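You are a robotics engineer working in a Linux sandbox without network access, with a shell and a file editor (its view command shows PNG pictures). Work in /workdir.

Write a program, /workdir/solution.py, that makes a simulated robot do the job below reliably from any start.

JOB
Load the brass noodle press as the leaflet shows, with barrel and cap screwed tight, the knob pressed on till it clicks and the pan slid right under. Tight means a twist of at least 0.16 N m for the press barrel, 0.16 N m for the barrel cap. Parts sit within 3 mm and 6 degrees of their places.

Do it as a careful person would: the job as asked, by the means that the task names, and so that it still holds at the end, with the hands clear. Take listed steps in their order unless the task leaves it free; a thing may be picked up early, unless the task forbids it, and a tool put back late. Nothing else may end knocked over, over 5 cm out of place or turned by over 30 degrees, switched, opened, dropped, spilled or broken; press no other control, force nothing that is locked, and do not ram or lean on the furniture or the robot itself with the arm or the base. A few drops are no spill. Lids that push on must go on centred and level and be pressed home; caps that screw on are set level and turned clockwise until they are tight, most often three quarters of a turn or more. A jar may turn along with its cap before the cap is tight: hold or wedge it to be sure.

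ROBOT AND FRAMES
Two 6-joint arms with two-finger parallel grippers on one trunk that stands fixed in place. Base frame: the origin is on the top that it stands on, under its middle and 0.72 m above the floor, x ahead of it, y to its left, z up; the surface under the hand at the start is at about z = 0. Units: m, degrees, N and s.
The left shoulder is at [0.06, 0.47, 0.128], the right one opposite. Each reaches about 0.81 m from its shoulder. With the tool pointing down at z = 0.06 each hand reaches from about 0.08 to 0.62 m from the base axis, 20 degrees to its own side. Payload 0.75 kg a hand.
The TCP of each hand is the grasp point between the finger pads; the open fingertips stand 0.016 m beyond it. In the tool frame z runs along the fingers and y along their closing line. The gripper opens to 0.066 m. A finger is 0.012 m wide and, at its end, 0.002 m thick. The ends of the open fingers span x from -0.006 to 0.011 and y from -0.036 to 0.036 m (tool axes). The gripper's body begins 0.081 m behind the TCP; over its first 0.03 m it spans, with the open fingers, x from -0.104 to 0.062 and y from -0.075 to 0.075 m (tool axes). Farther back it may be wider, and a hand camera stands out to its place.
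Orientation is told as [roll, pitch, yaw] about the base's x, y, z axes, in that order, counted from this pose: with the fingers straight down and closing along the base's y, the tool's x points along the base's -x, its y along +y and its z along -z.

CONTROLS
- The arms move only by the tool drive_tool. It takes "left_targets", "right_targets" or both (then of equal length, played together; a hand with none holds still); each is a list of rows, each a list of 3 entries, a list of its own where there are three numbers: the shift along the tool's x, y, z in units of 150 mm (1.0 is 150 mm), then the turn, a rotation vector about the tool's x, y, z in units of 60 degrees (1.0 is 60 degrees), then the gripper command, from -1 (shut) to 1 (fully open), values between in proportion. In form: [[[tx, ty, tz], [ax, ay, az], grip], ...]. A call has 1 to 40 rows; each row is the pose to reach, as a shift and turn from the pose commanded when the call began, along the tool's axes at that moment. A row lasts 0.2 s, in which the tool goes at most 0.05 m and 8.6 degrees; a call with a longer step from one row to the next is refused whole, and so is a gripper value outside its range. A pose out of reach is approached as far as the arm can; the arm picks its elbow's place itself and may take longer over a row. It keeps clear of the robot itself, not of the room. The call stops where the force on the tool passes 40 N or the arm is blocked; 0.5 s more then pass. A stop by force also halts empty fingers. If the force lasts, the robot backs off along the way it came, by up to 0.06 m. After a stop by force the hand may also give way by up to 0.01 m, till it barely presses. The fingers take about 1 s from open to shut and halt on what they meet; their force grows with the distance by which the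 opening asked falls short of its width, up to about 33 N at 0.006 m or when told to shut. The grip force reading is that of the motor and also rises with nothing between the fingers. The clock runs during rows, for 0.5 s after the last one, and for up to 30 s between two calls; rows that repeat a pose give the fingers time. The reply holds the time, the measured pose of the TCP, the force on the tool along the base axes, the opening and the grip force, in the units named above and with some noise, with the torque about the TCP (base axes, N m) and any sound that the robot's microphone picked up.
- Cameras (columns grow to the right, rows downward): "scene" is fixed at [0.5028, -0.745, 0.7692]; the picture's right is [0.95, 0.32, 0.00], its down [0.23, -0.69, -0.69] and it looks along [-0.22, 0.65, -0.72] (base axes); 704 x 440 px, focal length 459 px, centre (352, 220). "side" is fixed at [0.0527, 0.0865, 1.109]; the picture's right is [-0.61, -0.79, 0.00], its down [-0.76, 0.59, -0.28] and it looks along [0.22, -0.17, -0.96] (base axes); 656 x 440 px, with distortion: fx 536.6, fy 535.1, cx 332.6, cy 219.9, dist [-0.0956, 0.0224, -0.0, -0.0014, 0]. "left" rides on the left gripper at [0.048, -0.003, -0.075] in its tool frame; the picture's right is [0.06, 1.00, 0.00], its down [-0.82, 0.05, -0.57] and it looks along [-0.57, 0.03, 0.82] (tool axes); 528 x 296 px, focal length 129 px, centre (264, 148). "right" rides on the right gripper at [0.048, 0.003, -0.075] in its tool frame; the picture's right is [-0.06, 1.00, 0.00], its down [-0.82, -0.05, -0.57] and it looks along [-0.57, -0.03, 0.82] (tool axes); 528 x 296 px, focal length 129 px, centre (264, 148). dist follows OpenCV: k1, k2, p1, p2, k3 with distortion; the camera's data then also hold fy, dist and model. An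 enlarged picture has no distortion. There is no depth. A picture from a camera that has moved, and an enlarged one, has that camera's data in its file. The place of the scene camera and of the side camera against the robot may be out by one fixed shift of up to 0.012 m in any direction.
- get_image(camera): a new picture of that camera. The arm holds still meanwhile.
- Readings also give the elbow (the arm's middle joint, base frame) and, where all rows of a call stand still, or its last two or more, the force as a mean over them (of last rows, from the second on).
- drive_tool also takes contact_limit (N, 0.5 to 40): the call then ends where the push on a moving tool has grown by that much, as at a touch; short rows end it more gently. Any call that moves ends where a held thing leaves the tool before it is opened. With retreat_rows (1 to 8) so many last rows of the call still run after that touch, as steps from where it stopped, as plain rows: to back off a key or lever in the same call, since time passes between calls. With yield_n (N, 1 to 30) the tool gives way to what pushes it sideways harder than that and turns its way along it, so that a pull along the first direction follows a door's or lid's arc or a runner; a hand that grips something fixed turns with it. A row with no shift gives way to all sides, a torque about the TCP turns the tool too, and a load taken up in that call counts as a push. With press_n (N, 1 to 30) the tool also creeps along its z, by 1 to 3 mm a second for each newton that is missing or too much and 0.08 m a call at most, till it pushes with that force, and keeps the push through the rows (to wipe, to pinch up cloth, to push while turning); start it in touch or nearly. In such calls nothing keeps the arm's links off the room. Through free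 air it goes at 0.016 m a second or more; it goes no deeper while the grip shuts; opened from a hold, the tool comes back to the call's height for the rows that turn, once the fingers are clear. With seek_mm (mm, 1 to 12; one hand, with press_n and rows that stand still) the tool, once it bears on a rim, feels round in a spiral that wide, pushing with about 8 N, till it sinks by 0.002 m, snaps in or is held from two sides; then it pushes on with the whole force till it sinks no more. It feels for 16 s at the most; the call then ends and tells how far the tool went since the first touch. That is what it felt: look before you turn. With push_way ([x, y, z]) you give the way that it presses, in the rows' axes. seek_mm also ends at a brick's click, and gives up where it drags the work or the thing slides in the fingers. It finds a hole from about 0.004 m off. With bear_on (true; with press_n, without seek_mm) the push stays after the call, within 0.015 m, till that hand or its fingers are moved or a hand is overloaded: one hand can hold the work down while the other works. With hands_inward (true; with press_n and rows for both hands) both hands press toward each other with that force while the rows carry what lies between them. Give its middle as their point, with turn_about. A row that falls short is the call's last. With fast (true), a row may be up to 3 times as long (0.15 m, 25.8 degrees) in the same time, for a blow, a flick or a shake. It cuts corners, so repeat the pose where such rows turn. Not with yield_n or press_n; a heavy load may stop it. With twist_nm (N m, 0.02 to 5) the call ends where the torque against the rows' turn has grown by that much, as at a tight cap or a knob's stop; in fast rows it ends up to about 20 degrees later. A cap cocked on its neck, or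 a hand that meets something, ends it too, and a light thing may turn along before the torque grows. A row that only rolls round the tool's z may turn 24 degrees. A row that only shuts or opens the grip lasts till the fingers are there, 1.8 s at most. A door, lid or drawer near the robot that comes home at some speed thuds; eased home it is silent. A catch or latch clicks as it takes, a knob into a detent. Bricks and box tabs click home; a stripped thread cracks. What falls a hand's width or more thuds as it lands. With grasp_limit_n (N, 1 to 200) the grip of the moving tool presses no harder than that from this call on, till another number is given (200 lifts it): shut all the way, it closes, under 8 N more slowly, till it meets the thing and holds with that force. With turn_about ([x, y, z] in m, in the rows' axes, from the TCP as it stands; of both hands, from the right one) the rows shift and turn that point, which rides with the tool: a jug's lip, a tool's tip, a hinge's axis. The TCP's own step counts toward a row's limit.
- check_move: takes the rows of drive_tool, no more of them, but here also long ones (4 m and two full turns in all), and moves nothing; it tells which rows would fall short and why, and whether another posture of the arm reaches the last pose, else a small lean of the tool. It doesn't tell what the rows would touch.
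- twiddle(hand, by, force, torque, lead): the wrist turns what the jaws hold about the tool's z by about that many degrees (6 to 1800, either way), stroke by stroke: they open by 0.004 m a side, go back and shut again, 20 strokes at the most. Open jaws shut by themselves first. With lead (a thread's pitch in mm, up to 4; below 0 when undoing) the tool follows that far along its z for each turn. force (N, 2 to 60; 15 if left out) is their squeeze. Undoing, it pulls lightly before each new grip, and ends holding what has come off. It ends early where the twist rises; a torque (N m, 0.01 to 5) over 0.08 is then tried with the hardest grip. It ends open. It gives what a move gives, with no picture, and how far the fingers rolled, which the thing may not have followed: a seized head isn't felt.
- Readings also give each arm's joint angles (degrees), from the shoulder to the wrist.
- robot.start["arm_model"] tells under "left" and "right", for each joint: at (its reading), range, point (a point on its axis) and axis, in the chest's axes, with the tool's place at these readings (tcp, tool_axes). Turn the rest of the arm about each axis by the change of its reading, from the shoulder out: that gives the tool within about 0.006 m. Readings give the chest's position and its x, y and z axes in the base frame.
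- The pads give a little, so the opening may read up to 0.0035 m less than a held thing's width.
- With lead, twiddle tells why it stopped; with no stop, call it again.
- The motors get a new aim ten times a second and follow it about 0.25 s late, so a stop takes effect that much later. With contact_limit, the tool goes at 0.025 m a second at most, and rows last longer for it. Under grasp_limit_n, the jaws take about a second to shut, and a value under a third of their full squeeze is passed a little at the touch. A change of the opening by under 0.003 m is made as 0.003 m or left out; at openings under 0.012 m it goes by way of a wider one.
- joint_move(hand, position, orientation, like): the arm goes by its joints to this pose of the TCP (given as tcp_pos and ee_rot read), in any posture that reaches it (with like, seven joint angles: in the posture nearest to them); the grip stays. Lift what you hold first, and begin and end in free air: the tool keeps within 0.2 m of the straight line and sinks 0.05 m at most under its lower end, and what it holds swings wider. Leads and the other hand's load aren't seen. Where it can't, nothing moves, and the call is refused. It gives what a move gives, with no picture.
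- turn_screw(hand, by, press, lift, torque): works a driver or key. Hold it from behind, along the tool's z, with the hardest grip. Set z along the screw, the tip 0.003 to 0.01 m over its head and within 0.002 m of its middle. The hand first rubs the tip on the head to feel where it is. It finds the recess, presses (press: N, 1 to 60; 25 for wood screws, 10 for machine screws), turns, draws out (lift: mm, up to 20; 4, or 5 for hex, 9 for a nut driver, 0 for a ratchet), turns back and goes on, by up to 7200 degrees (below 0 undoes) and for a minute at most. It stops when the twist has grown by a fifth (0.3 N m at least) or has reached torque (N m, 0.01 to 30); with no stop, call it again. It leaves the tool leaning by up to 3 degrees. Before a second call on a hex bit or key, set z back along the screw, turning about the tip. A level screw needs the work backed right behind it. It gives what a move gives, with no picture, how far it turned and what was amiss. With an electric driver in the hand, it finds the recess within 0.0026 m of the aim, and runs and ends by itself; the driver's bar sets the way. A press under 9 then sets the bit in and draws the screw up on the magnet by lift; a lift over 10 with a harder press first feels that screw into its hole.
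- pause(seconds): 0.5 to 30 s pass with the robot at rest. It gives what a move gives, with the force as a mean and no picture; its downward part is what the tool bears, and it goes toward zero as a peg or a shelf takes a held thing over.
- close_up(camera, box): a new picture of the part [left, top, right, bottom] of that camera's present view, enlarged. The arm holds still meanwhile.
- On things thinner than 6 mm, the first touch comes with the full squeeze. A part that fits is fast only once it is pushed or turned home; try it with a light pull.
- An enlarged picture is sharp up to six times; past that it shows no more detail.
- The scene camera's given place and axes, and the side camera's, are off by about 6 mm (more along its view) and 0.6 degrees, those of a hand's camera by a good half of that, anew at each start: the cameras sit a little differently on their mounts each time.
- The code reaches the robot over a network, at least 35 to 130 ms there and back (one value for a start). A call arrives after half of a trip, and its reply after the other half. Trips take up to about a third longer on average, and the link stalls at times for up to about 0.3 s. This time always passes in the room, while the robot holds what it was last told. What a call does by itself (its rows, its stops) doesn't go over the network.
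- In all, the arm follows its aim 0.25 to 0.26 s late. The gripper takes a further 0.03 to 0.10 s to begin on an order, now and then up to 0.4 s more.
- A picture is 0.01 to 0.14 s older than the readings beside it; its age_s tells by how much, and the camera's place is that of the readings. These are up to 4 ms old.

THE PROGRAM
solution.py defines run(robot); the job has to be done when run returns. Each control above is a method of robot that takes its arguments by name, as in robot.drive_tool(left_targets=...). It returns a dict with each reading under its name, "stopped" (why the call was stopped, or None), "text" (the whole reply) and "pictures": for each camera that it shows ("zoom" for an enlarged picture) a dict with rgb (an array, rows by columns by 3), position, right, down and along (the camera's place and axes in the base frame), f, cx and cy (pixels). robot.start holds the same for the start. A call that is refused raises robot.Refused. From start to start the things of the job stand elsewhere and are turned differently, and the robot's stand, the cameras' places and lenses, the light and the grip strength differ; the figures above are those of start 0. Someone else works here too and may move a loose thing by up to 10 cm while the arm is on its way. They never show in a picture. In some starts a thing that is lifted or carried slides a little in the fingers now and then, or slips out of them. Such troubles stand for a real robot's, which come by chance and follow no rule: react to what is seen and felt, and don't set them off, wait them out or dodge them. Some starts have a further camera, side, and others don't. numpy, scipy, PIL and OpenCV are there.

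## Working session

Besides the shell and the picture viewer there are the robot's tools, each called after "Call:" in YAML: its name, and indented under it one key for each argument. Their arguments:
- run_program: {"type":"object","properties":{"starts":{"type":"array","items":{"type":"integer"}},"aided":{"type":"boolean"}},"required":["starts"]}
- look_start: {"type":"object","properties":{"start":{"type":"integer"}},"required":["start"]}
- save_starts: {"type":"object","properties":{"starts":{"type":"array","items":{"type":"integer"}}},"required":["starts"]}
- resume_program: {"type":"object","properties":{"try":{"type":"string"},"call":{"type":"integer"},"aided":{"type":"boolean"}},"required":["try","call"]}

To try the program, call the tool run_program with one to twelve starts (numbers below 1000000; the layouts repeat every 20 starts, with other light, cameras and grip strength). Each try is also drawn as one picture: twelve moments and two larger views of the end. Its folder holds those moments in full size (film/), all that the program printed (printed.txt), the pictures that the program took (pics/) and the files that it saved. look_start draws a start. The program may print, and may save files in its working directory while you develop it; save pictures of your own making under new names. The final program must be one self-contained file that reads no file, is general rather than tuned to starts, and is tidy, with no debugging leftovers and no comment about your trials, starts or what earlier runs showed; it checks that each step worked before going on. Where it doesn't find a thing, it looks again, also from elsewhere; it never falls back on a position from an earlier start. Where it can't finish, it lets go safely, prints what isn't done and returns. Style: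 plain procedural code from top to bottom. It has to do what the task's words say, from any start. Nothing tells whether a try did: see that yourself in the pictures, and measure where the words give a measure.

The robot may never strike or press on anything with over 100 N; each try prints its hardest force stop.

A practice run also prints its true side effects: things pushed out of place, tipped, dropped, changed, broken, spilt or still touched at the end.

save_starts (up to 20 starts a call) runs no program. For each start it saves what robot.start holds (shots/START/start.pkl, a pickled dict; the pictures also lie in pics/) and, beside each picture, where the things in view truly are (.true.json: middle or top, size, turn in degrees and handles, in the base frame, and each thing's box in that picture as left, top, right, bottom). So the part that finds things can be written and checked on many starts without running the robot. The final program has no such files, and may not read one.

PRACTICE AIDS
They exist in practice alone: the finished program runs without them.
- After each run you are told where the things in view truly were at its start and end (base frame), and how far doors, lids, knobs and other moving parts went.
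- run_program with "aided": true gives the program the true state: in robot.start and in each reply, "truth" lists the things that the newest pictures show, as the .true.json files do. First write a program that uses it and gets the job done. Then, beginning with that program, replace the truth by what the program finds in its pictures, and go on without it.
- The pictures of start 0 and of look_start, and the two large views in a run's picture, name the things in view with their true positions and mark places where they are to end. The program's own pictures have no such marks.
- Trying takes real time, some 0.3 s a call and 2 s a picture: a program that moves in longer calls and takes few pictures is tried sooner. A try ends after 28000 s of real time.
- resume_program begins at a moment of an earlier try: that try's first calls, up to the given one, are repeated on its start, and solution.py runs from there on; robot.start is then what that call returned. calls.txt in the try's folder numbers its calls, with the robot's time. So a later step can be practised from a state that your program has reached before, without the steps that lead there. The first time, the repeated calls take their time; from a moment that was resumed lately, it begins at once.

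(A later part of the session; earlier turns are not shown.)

View /tmp/m1.png

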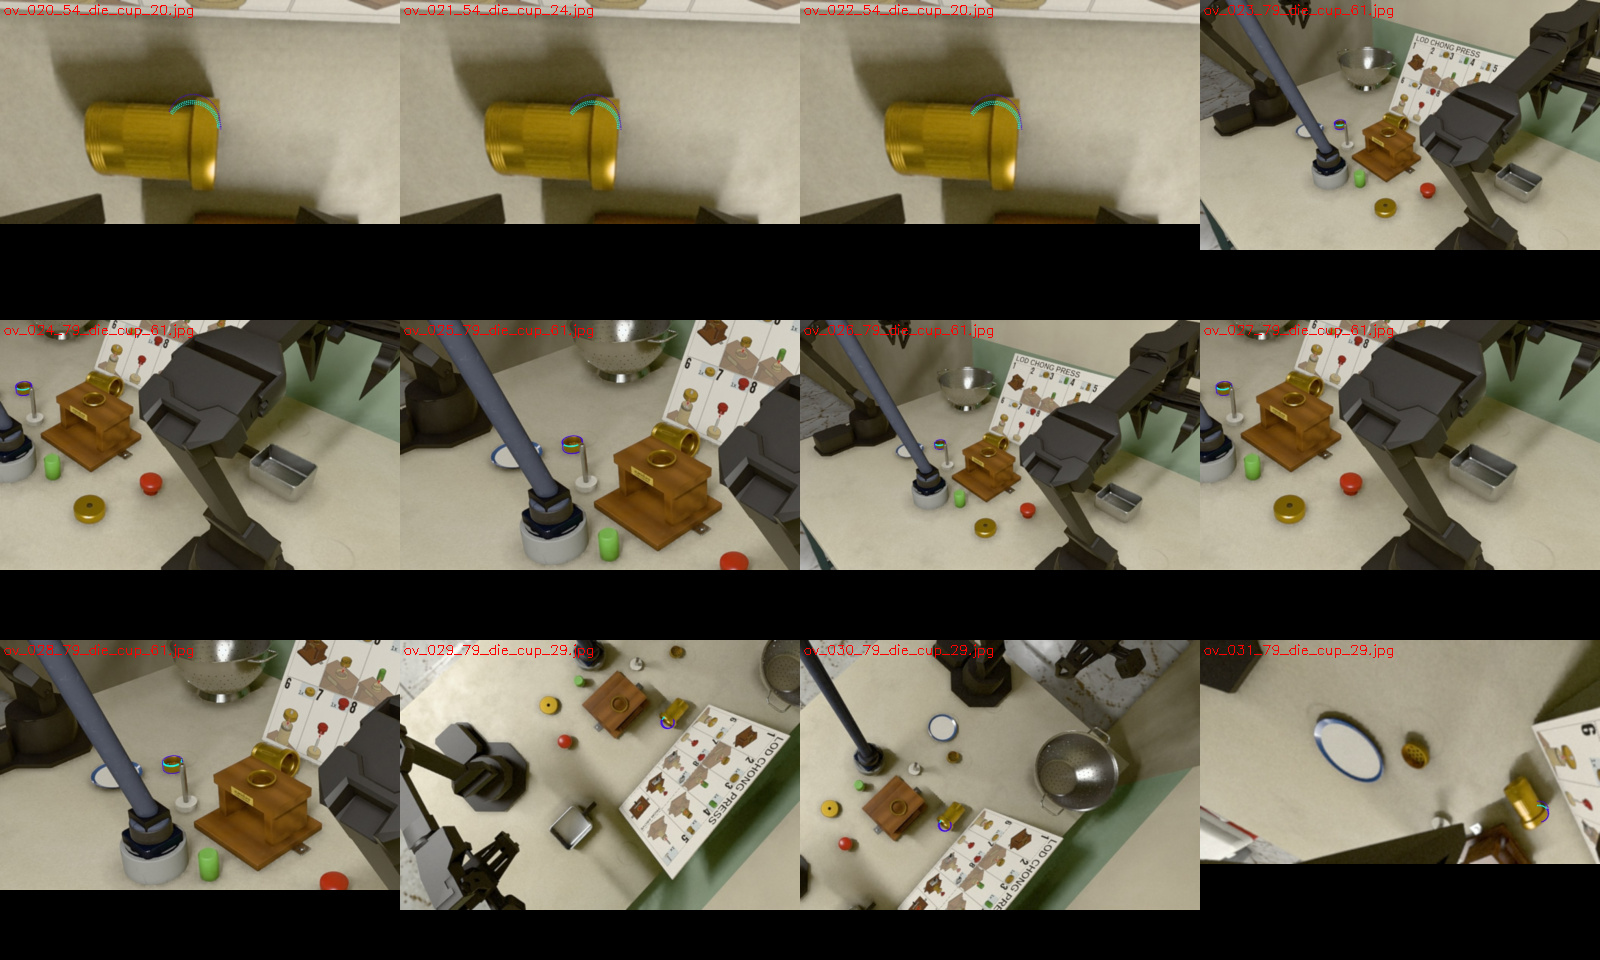

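View /tmp/m2.png

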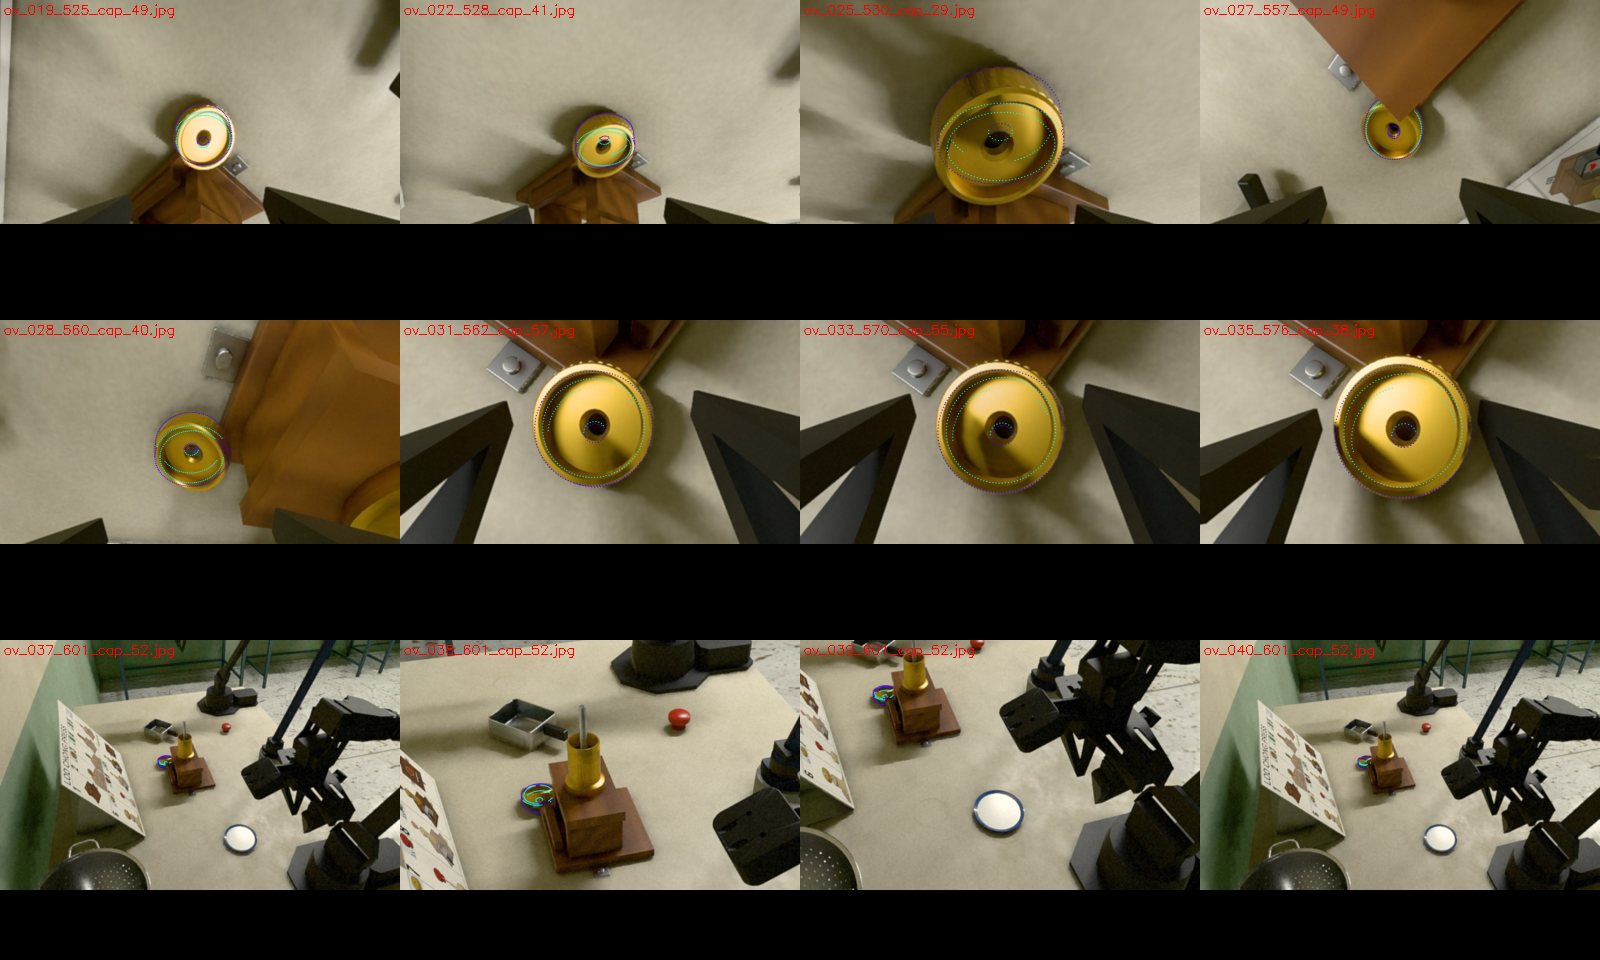

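```bash
cd /workdir && ls -t dev | head -60 && cat dev/dbg.py && cat dev/t25.py dev/t26.py && cat src/6_look.py
```

```text
t31.py
src_055
src_053
src_050
__pycache__
t30.py
t29.py
probe.py
r.py
t28.py
t27.py
x3.py
t26.py
t25.py
x2.py
t24.py
halfside.py
whole.py
t23.py
t22.py
t21.py
e1.py
t20.py
replay.py
a.png
solution_055.py
noside.py
t15.py
t7.out
t12.out
e2.py
t14.py
pics.py
t13.py
t12.py
t7.log
t10.py
t11.py
t7.py
t9.py
t8.py
drop.py
hooks.py
dbg.py
data2.py
kin.py
x1.py
sum.sh
f1.txt
f0.txt
e6.py
cases2.pkl
e5.py
e4.py
m2.py
e3.py
m3.py
b.png
m1.py
k1.txt
_fit=fit
_tag=[None]
def fit(views,body,pose,spread,reach,others=(),pivot=None):
    f=_fit(views,body,pose,spread,reach,others,pivot)
    if _tag[0]:
        name=[n for n in SHAPES if SHAPES[n] is body]
        name=name[0] if name else 'work'
        m=np.zeros(3) if name in SHAPES else apply(inv(pose),pivot[:3,3]) if pivot is not None else RING
        say(' fit',name,'%.2f n%d'%(f['score'],f['count']),'moved',(apply(f['pose'],m)-apply(pose,m))*1000,to_vector(f['pose']@inv(pose))[3:]/DEG,'sd',np.sqrt(np.diag(np.linalg.inv(f['known'])))*np.r_[[1000]*3,[1/DEG]*3])
        if _tag[0]>1:
            for v in views: snap(v,[(body,f['pose'])],name,others)
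    return f
_steer=steer
def steer(arm,move,point):
    r=_steer(arm,move,point)
    if _tag[0] and _goal[0] is not None:
        g=_goal[0]; say('   steer',np.array(move)*1000,'->',(apply(true_tool(arm),point)-apply(g,point))*1000,'rot',to_vector(true_tool(arm)@inv(g))[3:]/DEG,'Fz %.0f'%r[arm['hand']+'_ft_force'][2])
    return r
_creep=creep; _goal=[None]
def creep(arm,goal,point,*a,**k):
    _goal[0]=goal if _verbose[0] else None; n=_state['calls']; m0=(apply(true_tool(arm),point)-apply(goal,point))*1000
    r=_creep(arm,goal,point,*a,**k)
    say('  creep',m0,'->',(apply(true_tool(arm),point)-apply(goal,point))*1000,'rot',to_vector(true_tool(arm)@inv(goal))[3:]/DEG,'in',_state['calls']-n,'elbow %.0f'%(true_joints(arm)[2]/DEG))
    return r
_verbose=[0]
_plan=plan
def plan(world,name,poses):
    t=_time.process_time(); arm,kind,rest=_plan(world,name,poses)
    say('PLAN',name,arm['hand'],kind,TILTS[kind%len(TILTS)]/DEG,None if rest is None else (rest[:3,3],lean_of(rest)/DEG),'%.1fs'%(_time.process_time()-t))
    return arm,kind,rest
_drive=drive
def drive(arm,commands,**k):
    r=_drive(arm,commands,**k)
    if _verbose[0]>1 and arm['held']:
        P=inv(_world[0]['things']['stand'])@true_tool(arm)@arm['held'][1]
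        say('   at',P[:3,3]*1000,to_vector(P)[3:]/DEG,r[arm['hand']+'_ft_force'])
    return r
_world=[None]

_gc=guess_command
def guess_command(arm):
    st=[s.name for s in _tb.extract_stack(limit=9)][:-1]
    if arm['command'] is not None and 'reset_command' not in st: say('  RESYNC',arm['hand'],(arm['command']-arm['read']-lead(arm,arm['read'],0))/DEG,arm['force'],'at',true_tool(arm)[:3,3]*1000,st)
    _gc(arm)

_rwr=right_way_round
def right_way_round(views,name,pose):
    r=_rwr(views,name,pose)
    if name in HOLES: say('ENDS',name,'lean %.0f'%(lean_of(pose)/DEG),['%.2f'%max(holes_seen(v,name,e) for v in views) for e in (pose,end_for_end(name,pose))],'FLIP' if r is not pose else '')
    return r
import pickle,glob,sys,numpy as np
np.set_printoptions(precision=1,suppress=True,linewidth=200)
exec(''.join(open(f).read() for f in sorted(glob.glob('/workdir/src/*.py'))))
w,c,s=pickle.load(open('/workdir/runs/061_start121/ck_knob.pkl','rb'))
S=w['things']['stand']; print(S[:2,3]*1000,heading_of(S)/DEG)
for a in w['arms'].values(): print(a['hand'],a['offsets']/DEG)
X0=float(sys.argv[1]) if len(sys.argv)>1 else -0.063
w['things']['pan']=S@shift(X0,-0.002,0.014)
track=pan_track(w,X0,PAN_STOPS[1]); print([(inv(S)@t)[:2,3]*1000 for t in track])
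choices = np.array([shift(-along, 0, 0.004) @ grips("pan") for along in (0, 0.01, 0.02)])
way = [*track[::-1], raised(track[0], 0.05)]
balls=hand_balls(open_width('pan'))
for arm in w['arms'].values():
    E=effort(w,arm,'pan',way,choices)
    for i in np.argwhere(np.isfinite(E)):
        g=choices[tuple(i)]; tool=w['things']['pan']@g
        P=apply(tool,balls[:,:3]); 
        J=joints_for(arm,tool); R=tool_at(arm,J-arm['offsets']); PR=apply(R,balls[:,:3])
        print(arm['hand'],i,'tilt %.1f flip %d'%(-22.5+7.5*(i[1]//2) if 0 else -22.5+7.5*(i[1]%12),i[1]//12),'cost %.2f'%E[tuple(i)],'pole %.1f foot %.1f'%tuple(1000*(distance_to(P,n,p)-balls[:,3]).min() for n,p in [('pole',POLE),('pole foot',np.eye(4))]),'read: pole %.1f foot %.1f'%tuple(1000*(distance_to(PR,n,p)-balls[:,3]).min() for n,p in [('pole',POLE),('pole foot',np.eye(4))]),'way gap %.1f'%(1000*clearance(w,arm,joints_for(arm,np.array([p@g for p in way])),balls,['pan']).min()),tool[:3,3]*1000,R[:3,3]*1000)
print('first grips')
full=pan_track(w); xs=[round((inv(S)@t)[0,3]*1000) for t in full]; print(xs)
G=grips('pan')
*tr,last=pan_track(w,last=PAN_STOPS[0]); tr=[raised(p,0.01) for p in [*tr,last]]+[raised(last,0.002)]
way0=[*tr[::-1],raised(tr[0],0.025)]
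arm=w['arms']['right']; E=effort(w,arm,'pan',way0,G)
for k in range(len(G)):
    g=G[k,0]
    if np.isfinite(E[k,0]) or k in (12,13,14,15):
        print(k,'cost %.2f'%E[k,0],'open',1000*clearance(w,arm,joints_for(arm,np.array([p@g for p in full])),balls,['pan']))
print('second grips')
for along in (-0.007,-0.005,-0.003,0,0.01):
  for k in (13,14,15,16,2,3,4):
    g=shift(-along,0,0.004)@G[k,0]; tool=w['things']['pan']@g; P=apply(tool,balls[:,:3])
    gaps=1000*clearance(w,arm,joints_for(arm,np.array([p@g for p in full[-9:]])),balls,['pan'])
    own=1000*(distance_to(P,'pan',w['things']['pan'])-balls[:,3]).min()
    if gaps[:3].max()>0: print(along,k,'foot %.1f'%(1000*(distance_to(P,'pole foot',np.eye(4))-balls[:,3]).min()),'own %.1f'%own,gaps)
import pickle,glob,sys,numpy as np
np.set_printoptions(precision=1,suppress=True,linewidth=220)
exec(''.join(open(f).read() for f in sorted(glob.glob('/workdir/src/*.py'))))
w,c,s=pickle.load(open('/workdir/runs/061_start121/ck_knob.pkl','rb'))
S0=w['things']['stand'].copy(); base={n:w['things'][n].copy() for n in w['fitted']}
balls=hand_balls(open_width('pan')); G=grips('pan'); arm=w['arms']['right']
for sx,sy in [(0.176,-0.05),(0.178,-0.048),(0.18,-0.05),(0.183,-0.051),(0.18,-0.046),(0.18,-0.054),(0.23,0),(0.18,0),(0.18,-0.1),(0.33,0)]:
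    S=shift(sx,sy,0); w['things']['stand']=S
    for n in base: w['things'][n]=S@inv(S0)@base[n]
    for n in ('colander','saucer','leaflet'): w['things'].pop(n,None)
    full=pan_track(w); print('stand',sx,sy,'track',[tuple(np.round(np.r_[(inv(S)@t)[:2,3]*1000,heading_of(t)/DEG]).astype(int).tolist()) for t in full])
    for stop in (-0.0597,-0.0517,-0.0437):
        *tr,last=pan_track(w,last=stop); tr=[raised(p,0.01) for p in [*tr,last]]+[raised(last,0.002)]
        way0=[*tr[::-1],raised(tr[0],0.025)]
        E=effort(w,arm,'pan',way0,G)[:,0]
        print('   stop',stop,{int(k):(round(float(E[k]),2),round(1000*float(clearance(w,arm,joints_for(arm,np.array([p@G[k,0] for p in way0])),balls,['pan']).min()),1)) for k in np.argsort(E)[:6] if np.isfinite(E[k])})


# ---------------------------------------------------------------- looking

RING = np.array([0, 0, 0.097])


def corners(name, pose, margin=0.0):
    """The corners of a box round a thing."""
    points = SHAPES[name]["faces"].reshape(-1, 3)
    spans = zip(points.min(0) - margin, points.max(0) + margin)
    return apply(pose, np.stack(np.meshgrid(*spans), -1).reshape(-1, 3))


def bodies(world, skip=()):
    """Shapes and poses of all things, the held ones too."""
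    held = {arm["held"][0]: true_tool(arm) @ arm["held"][1] for arm in world["arms"].values() if arm["held"]}
    return [(SHAPES[name], pose) for name, pose in {**world["things"], **held}.items() if name not in skip]


def post(radius, low, high):
    return lathe([(0, low), (radius, low), (radius, high), (0, high)], ROBOT, 10)


def robot_covers(world, looking=None):
    """Rough bodies of the robot, but for the arm whose camera is looking."""
    covers = [(post(52, 0, 45), np.eye(4)), (post(36, 45, 98), np.eye(4)), (post(22, 0, 580), POLE),
              (block((-150, -90), (-70, 70), (660, 750), ROBOT), np.eye(4))]
    for arm in world["arms"].values():
        joints = true_joints(arm)
        forearm, tool = links(arm, joints)
        upper_arm = shift(*arm["shoulder"]) @ turn(Z, joints[0]) @ turn(Y, joints[1])
        covers += [(post(*size), shift(*arm["shoulder"][:2], 0)) for size in [(112, 0, 22), (72, 0, 160)]]
        if arm is not looking:
            covers += [(post(42, 0, 320), upper_arm), (post(52, -70, 110), forearm), (post(32, 110, 320), forearm),
                       (post(58, -210, -65), tool), (block((-115, 0), (-30, 30), (-155, -90), ROBOT), tool),
                       (fingers(arm["opening"]), tool)]
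    return covers


def enlarge(robot, camera, pose, points):
    """A new picture of the part of the camera's view that holds the points, or of all of it."""
    lens = view_of(robot.start["pictures"][camera], pose, np.float32(1))
    low, high = np.zeros(2), lens["size"]
    if points is not None:
        spots = np.clip(project(lens, points), low, high)
        size = lens["size"] * np.clip(np.max((np.ptp(spots, axis=0) + 8) / lens["size"]), 1 / 6, 1)
        low = np.clip((spots.min(0) + spots.max(0) - size) / 2, 0, lens["size"] - size)
        high = low + size
    return robot.close_up(camera=camera, box=[float(value) for value in (*low, *high)])["pictures"]["zoom"]


def look(world, arm, points=None):
    """A view from the hand's camera, enlarged round the points."""
    camera = arm["camera"] @ arm["mount"]
    picture = enlarge(arm["robot"], arm["hand"], true_tool(arm) @ camera, points)
    read = joints_for(arm, told_pose(picture) @ inv(arm["camera"]))
    tool = tool_at(arm, read + arm["offsets"])
    covers = robot_covers(world, arm) + [(fingers(arm["opening"]), tool)]
    return dict(view_of(picture, tool @ camera, arm["cast"], covers), read=read, tool=tool)


def look_fixed(world, camera, points=None):
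    """A view from a fixed camera, enlarged round the points."""
    pose, cast_of_camera = world["cameras"][camera]
    return view_of(enlarge(world["robot"], camera, pose, points), pose, cast_of_camera, robot_covers(world))


def viewpoint(world, arm, target, distance, heading=0.0, tilt=20 * DEG):
    """A free tool pose from which the camera has the target clear of the fingers.

    Distance, heading (counted from the arm's own direction) and tilt are kept as nearly as can be.
    """
    bearing = np.arctan2(*(target - arm["shoulder"])[[Y, X]])
    headings, tilts = np.mgrid[-120:121:15, 0:71:7].reshape(2, -1) * DEG
    for away in distance + np.array([0, 0.05, 0.1]):
        sight = arm["camera"][:3, 3] + away * np.array([-np.sin(10 * DEG), 0, np.cos(10 * DEG)])
        poses = shift(*target) @ hand_pose(0, 0, 0, bearing + headings, tilts) @ shift(*-sight)
        joints = joints_for(arm, poses)
        good = (slack(arm, joints) > 3 * DEG) & (clearance(world, arm, joints, arm_balls(arm)) > 0.03)
        if good.any():
            return poses[good][np.argmin(np.hypot(headings - heading, 2 * (tilts - tilt))[good])]
    raise Setback(f"the {arm['hand']} arm has no place to look from")


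def calibrate(world):
    """Finds the stand's place, the joints' offsets and the cameras' mounts that best explain all sightings."""
    arms, stand = list(world["arms"].values()), world["things"]["stand"]
    scales = np.r_[[1.2 * DEG] * 3, [3 * DEG] * 3, [3 * MM] * 3, [0.35 * DEG] * 3]

    def placed(values):
        return shift(*values[:2], 0) @ stand @ turn(Z, values[2])

    def misses(values):
        rows = [values[:3] / [0.03, 0.03, 0.2]]
        for arm, own in zip(arms, values[3:].reshape(-1, 12)):
            camera = arm["camera"] @ from_vector(own[6:])
            rows.append(own / scales)
            if arm["tips"] is not None:
                rows.append((apply(inv(camera), PAD) - arm["tips"]) / (0.5 * MM))
            if arm["sightings"]:
                read, seen, weight = map(np.array, zip(*arm["sightings"]))
                errors = inv(placed(values) @ shift(*RING)) @ tool_at(arm, read + own[:6]) @ camera @ seen
                errors = np.c_[errors[:, :3, 3], Rotation.from_matrix(errors[:, :3, :3]).as_rotvec()]
                errors = np.einsum("nij,nj->ni", weight, errors)
                rows.append((errors / (1 + norm(errors)[:, None] ** 2 / 25) ** 0.25).ravel())
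        return np.concatenate(rows)

    begin = np.concatenate([np.zeros(3)] + [np.r_[arm["offsets"], to_vector(arm["mount"])] for arm in arms])
    values = least_squares(misses, begin, x_scale=0.01, max_nfev=12).x
    for arm, own in zip(arms, values[3:].reshape(-1, 12)):
        arm["offsets"], arm["mount"] = own[:6], from_vector(own[6:])
    change = placed(values) @ inv(stand)
    world["things"] = {name: change @ pose for name, pose in world["things"].items()}
    world["cameras"] = {name: (change @ pose, gains) for name, (pose, gains) in world["cameras"].items()}


def fit_stand(world, view, rough=False):
    """Fits the stand to a view, whose camera may be centimetres off if rough."""
    stand, others = world["things"]["stand"], bodies(world, ["stand"])
    if rough:
        stand = slide(view, SHAPES["stand"], stand, 0.08, open_part(view, others))[0]
    spread = np.array([0.01, 0.01, 0.01, 0.03, 0.03, 0.03]) * (3 if rough else 0.5)
    return fit([view], SHAPES["stand"], stand, spread, 0.02 if rough else 0.004, others, stand @ shift(*RING))


def sight_stand(world, arm, rough=False):
    """Looks at the stand and learns from it where the hand is. Tells whether it saw the stand."""
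    view = look(world, arm, corners("stand", world["things"]["stand"], 0.04 if rough else 0.003))
    found = fit_stand(world, view, rough)
    if found["score"] < 0.5 or found["count"] < 60:
        return False
    doubt = np.linalg.inv(found["known"]) + np.diag([0.25 * MM] * 3 + [0.1 * DEG] * 3) ** 2
    weight = np.linalg.cholesky(np.linalg.inv(doubt)).T
    arm["sightings"].append((view["read"], inv(view["pose"]) @ found["pose"] @ shift(*RING), weight))
    calibrate(world)
    return True


def sight_fingers(world, arm):
    """Measures where the camera has the open fingers' pads."""
    tips = fingers(arm["opening"], FINGER[-2:], BLACK)
    view = look(world, arm, apply(true_tool(arm), [(0.012, y, -0.005) for y in (-0.046, 0.046)]))
    view["covers"] = [(fingers(arm["opening"], FINGER[:-1], BLACK), view["tool"])]
    found = fit([view], tips, view["tool"], [0.004] * 3 + [0.003] * 3, 0.004, pivot=view["tool"] @ shift(*PAD))
    if found["score"] > 0.35:
        arm["tips"] = apply(inv(view["pose"]) @ found["pose"], PAD)


def find_stand(view):
    """The best fit of the stand to a view's patches of wood."""
    usable, best = open_part(view, []), dict(score=0.0)
    for place, width in patches(view, WOOD, usable, 0.06):
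        for heading in (0, 20 * DEG, -20 * DEG) if width > 0.05 else ():
            pose, match = slide(view, SHAPES["stand"], shift(*place[:2], 0) @ turn(Z, heading), 0.1, usable)
            found = fit([view], SHAPES["stand"], pose, [0.03, 0.03, 0.02, 0.03, 0.03, 0.2], 0.02)
            if match > 0.3 and found["score"] > best["score"]:
                best = found
    return best


def register_camera(world, camera):
    """Corrects a fixed camera's pose by where it sees the stand."""
    stand, (pose, cast_of_camera) = world["things"]["stand"], world["cameras"][camera]
    view = look_fixed(world, camera, corners("stand", stand, 0.035))
    rough = slide(view, SHAPES["stand"], stand, 0.06, open_part(view, []))[0]
    found = fit([view], SHAPES["stand"], rough, [0.025] * 3 + [0.01] * 3, 0.015)
    if found["score"] > 0.45:
        world["cameras"][camera] = stand @ inv(found["pose"]) @ pose, cast_of_camera


def get_bearings(world):
    """Finds the stand, and by it the true places of both hands and of all cameras."""
    arms = list(world["arms"].values())
    for arm in arms:
        reset_command(arm)
        park(world, arm)
    found = max((find_stand(look_fixed(world, camera)) for camera in world["cameras"]), key=lambda f: f["score"])
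    for arm, x in [(arm, x) for x in (0.3, 0.18, 0.42) for arm in arms]:
        if found["score"] < 0.55:
            travel(world, arm, viewpoint(world, arm, np.array([x, 0, 0.05]), 0.4))
            found = find_stand(look(world, arm))
            park(world, arm)
    if found["score"] < 0.55:
        raise Setback("the stand is nowhere to be seen")
    world["things"]["stand"] = shift(*found["pose"][:2, 3], 0) @ turn(Z, heading_of(found["pose"]))
    for arm in arms:
        sight_fingers(world, arm)
        for distance, heading, tilt in [(0.36, 0, 25), (0.3, 60, 14), (0.25, 0, 0), (0.27, -50, 28), (0.22, 0, 42),
                                        (0.32, 30, 35), (0.32, -30, 7), (0.3, 0, 21)]:
            if len(arm["sightings"]) < 5:
                target = apply(world["things"]["stand"], [0, 0, 0.06])
                travel(world, arm, viewpoint(world, arm, target, distance, heading * DEG, tilt * DEG))
                sight_stand(world, arm, rough=len(arm["sightings"]) < 3)
        if len(arm["sightings"]) < 3:
            raise Setback(f"the {arm['hand']} camera does not make out the stand")
        park(world, arm)
    for camera in world["cameras"]:
        register_camera(world, camera)


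def new_world(robot):
    cameras = {name: (told_pose(picture), colour_cast(picture))
               for name, picture in robot.start["pictures"].items() if name not in SIDE}
    return dict(robot=robot, arms={hand: new_arm(robot, hand) for hand in SIDE}, cameras=cameras, things={},
                fitted=set(), overviews=0, shunned=[], last_grip=[])
```

```bash
cd /workdir && cat dev/replay.py dev/t20.py dev/t21.py dev/drop.py; ls dev/t2[234].py | xargs head -30; nproc; grep -n "LEANS" -A6 src/2_shapes.py | head -60
```

```text
# rebuilds the views of one overview from the pictures of a run
import sys,glob,os,json,pickle
sys.path.insert(0,'/workdir/dev')
from load import load,overlay
load(globals())
from PIL import Image
np.set_printoptions(precision=2,suppress=True,linewidth=200)
def pics(run,a,b):
    d='/workdir/runs/'+run
    fs=sorted(glob.glob(d+'/pics/*_zoom.png'),key=lambda f:int(os.path.basename(f).split('_')[0]))
    calls=[int(l.split()[0]) for l in open(d+'/calls.txt') if 'close_up' in l]
    return [dict(json.load(open(f[:-3]+'json')),rgb=np.array(Image.open(f).convert('RGB'))) for c,f in zip(calls,fs) if a<=c<=b]
def world_of(ck):
    w,_,start=pickle.load(open(ck,'rb'))
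    for a in w['arms'].values(): a['read']=joints_for(a,parking(a))-a['offsets']; a['opening']=OPEN; a['held']=None
    return w
def views_of(w,P):
    V=[]; n=3*len(w['cameras'])
    for k,p in enumerate(P):
        for a in w['arms'].values(): a['read']=joints_for(a,parking(a))-a['offsets']
        if k<n:
            pose,c=list(w['cameras'].values())[k//3]; V.append(view_of(p,pose,c,robot_covers(w)))
        else:
            arm=w['arms']['left' if p['position'][1]>0 else 'right']
            arm['read']=joints_for(arm,told_pose(p)@inv(arm['camera'])); tool=true_tool(arm)
            V.append(view_of(p,tool@arm['camera']@arm['mount'],arm['cast'],robot_covers(w,arm)+[(fingers(OPEN),tool)]))
    return V
from replay import *
import replay
w=world_of('/workdir/runs/056_start1004/ck_survey.pkl'); del w['things']['die cup']
print({n:P[:3,3] for n,P in w['things'].items()})
_m=merit_of
def mo(views,masks,name,found,vote):
    r=_m(views,masks,name,found,vote)
    if r>0.2: print('    ',apply(found['pose'],middle_of(name))*1000,'lean %.0f score %.2f n%d merit %.2f'%(lean_of(found['pose'])/DEG,found['score'],found['count'],r),'shares',np.array([paint_match(v,SHAPES[name],found['pose'],0.004,m)[2] for v,m in zip(views,masks)]).round(1))
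    return r
replay.merit_of=mo
for a,b in [(226,244),(246,264),(266,284),(293,311)]:
    V=views_of(w,pics('055_start1004',a,b))
    for s in FLOORS:
        m,P=search(w,V,'die cup',LEANS['die cup'],s); print(a,s,'%.2f'%m,None if P is None else (P[:3,3]*1000,lean_of(P)/DEG))
from data2 import *
_m=merit_of; LOG=[]
def merit_of(v,m,name,found,vote):
    r=_m(v,m,name,found,vote); LOG.append((r,found['pose'],found['count'],found['score'])); return r
import data; data.merit_of=merit_of
def job(item):
    tag,get=DATA[item]
    V,w,T=get(); out=tag; S=w['things']['stand']
    if sys.argv[2]=='noside': V=[v for v in V if v['tag']!='side']
    found=pickle.load(open('/workdir/runs/'+tag+'/ck_survey.pkl','rb'))[0]['things']
    for name in ['die cup','dough','barrel','cap','knob','piston']:
        w['things']={n:P for n,P in found.items() if n!=name}
        LOG.clear()
        for s in FLOORS: search(w,V,name,LEANS[name],s)
        near=lambda P: norm(apply(P,middle_of(name))-apply(T[name],middle_of(name)))<0.03
        good=[e for e in LOG if near(e[1])]; bad=[e for e in LOG if not near(e[1])]
        g=max(good,key=lambda e:e[0]) if good else (0,T[name],0,0); b=max(bad,key=lambda e:e[0]) if bad else (0,T[name],0,0)
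        ok=alike(name,g[1],T[name]) or alike(name,end_for_end(name,g[1]),T[name])
        out+=' | %s %.2f%s vs %.2f%s'%(name,g[0],'' if ok else '(LEAN %.0f)'%(lean_of(g[1])/DEG),b[0],' n%d s%.2f at %s'%(b[2],b[3],(b[1][:3,3]*1000).round()) if b[0]>0.3 else '')
    print(out,flush=True)
DATA=[d for d in all_data() if d[0][:3] in sys.argv[1].split(',') and '_' in d[0]]
import multiprocessing as mp
cv2.setNumThreads(1)
with mp.Pool(2) as p: p.map(job,range(len(DATA)),1)
# practice only: lets each part fall once, part way through its first carry
_dropped=set(); _DROP=["die cup","dough","barrel","piston","cap","knob","pan"]; _share=[0.35]
_follow=follow
def follow(arm,path,stride=0.04,free=True,**k):
    st=[s.name for s in _tb.extract_stack(limit=4)]
    if arm['held'] and arm['held'][0] in _DROP and arm['held'][0] not in _dropped and 'carry' in st:
        name=arm['held'][0]; _dropped.add(name)
        a=true_joints(arm); pts=[]
        for b in path: pts+=steps_between(arm,a,b,0.02); a=b
        _follow(arm,pts[:max(1,int(len(pts)*_share[0]))],stride,free)
        say('DROP',name,'from',(true_tool(arm)@arm['held'][1])[:3,3]*1000)
        set_grip(arm,arm['opening']+0.008); set_grip(arm,0)
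    return _follow(arm,path,stride,free,**k)
_take=take
def take(world,arm,name,kind):
    say('TAKE',name,'est',apply(world['things'][name],middle_of(name))*1000,'lean %.0f'%(lean_of(world['things'][name])/DEG),'truth',_truth(name))
    return _take(world,arm,name,kind)
==> dev/t22.py <==
import re,glob,collections,numpy as np
np.set_printoptions(precision=1,suppress=True,linewidth=200)
def vec(s): return np.array([float(x) for x in s.split()])
rows=[]
for f in sorted(glob.glob('/workdir/runs/05[346]_start*/log.txt')):
    fits=[];last=None
    for l in open(f):
        c=l.split()[0]
        if c!=last: fits=[]; last=c
        m=re.search(r'fit work (\S+) n(\d+) moved \[(.*?)\] \[(.*?)\] sd \[(.*?)\]',l)
        if m: fits.append((float(m[1]),int(m[2]),vec(m[3]),vec(m[5])))
        m=re.search(r'AIM (.+?) views (\d) est \[(.*?)\] (\S+) true \[(.*?)\] (\S+)',l)
        if m and fits:
            own=fits[0]; sure=own[0]>0.35 and own[1]>15; e=vec(m[3])-vec(m[5])
            if not sure and int(m[2])>1: e=e+fits[-1][2]
            rows.append((m[1],sure,own[0],own[1],own[3][:3].max(),fits[-1][0],e,f.split('/')[3],c,int(m[2])))
for n in ['die cup','dough','barrel','piston','cap','knob','pan']:
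    R=[r for r in rows if r[0]==n]
    for lab,S in [('sure sd<.7',[r for r in R if r[1] and r[4]<0.7]),('sure sd<1.2',[r for r in R if r[1] and 0.7<=r[4]<1.2]),('sure sd>1.2',[r for r in R if r[1] and r[4]>=1.2]),('unsure',[r for r in R if not r[1]])]:
        if S:
            E=np.array([r[6] for r in S]); h=np.hypot(E[:,0],E[:,1])
            print('%-8s %-12s n=%3d  xy rms %.1f max %.1f  z mean %.1f rms %.1f  count med %d  last score med %.2f min %.2f'%(n,lab,len(S),np.sqrt((h**2).mean()),h.max(),E[:,2].mean(),np.sqrt((E[:,2]**2).mean()),np.median([r[3] for r in S]),np.median([r[5] for r in S]),min(r[5] for r in S)))
for r in rows:
    if np.hypot(*r[6][:2])>2.2 and r[0]!='pan': print(r)

==> dev/t23.py <==
exec(open('/workdir/dev/t22.py').read().split("for n in [")[0])
for r in sorted([r for r in rows if r[1] and r[3]<60],key=lambda r:r[2]*r[3]):
    print('%-7s own %.2f n%2d agree %4.1f  joint %.2f  err %.1f z %.1f views %d %s'%(r[0],r[2],r[3],r[2]*r[3],r[5],np.hypot(*r[6][:2]),r[6][2],r[9],r[7]))

==> dev/t24.py <==
import re,glob,numpy as np
for f in sorted(glob.glob('/workdir/runs/05[0-9]_start*/log.txt')):
    seq=[];aim=''
    for l in open(f):
        if 'AIM knob' in l: aim=re.sub(r'\s+',' ',l.split('est')[1].split('rod')[0])
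        m=re.search(r'push \[\s*0\s+0\s+(-\d+)\] read \[(.*?)\] (\S+) z (\S+)',l)
        if m:
            F=np.array(eval(m[2])); seq.append((int(m[1]),np.hypot(*F[:2]),F[2],m[3],float(m[4])))
        elif seq and 'push' in l:
            print(f.split('/')[3][:13].ljust(13),' '.join('%d:%.0f/%.0f/%.1f%s'%(-a,b,c,seq[0][4]-z,'' if s=='None' else '*') for a,b,c,s,z in seq),'|',aim.split('true')[-1]); seq=[]
2
115:LEANS = {"die cup": (0, 90, 180), "dough": (0, 90), "barrel": (94.6, 0, 180), "piston": (0, 100.5),
116-         "cap": (0, 90, 180), "knob": (0, 90, 67, 180), "pan": (0,), "leaflet": (30,), "saucer": (0,), "colander": (0,)}
117-
118-
119-def middle_of(name):
120-    points = SHAPES[name]["faces"].reshape(-1, 3)
121-    return np.array([0, 0, points[:, Z].max() / 2])
```

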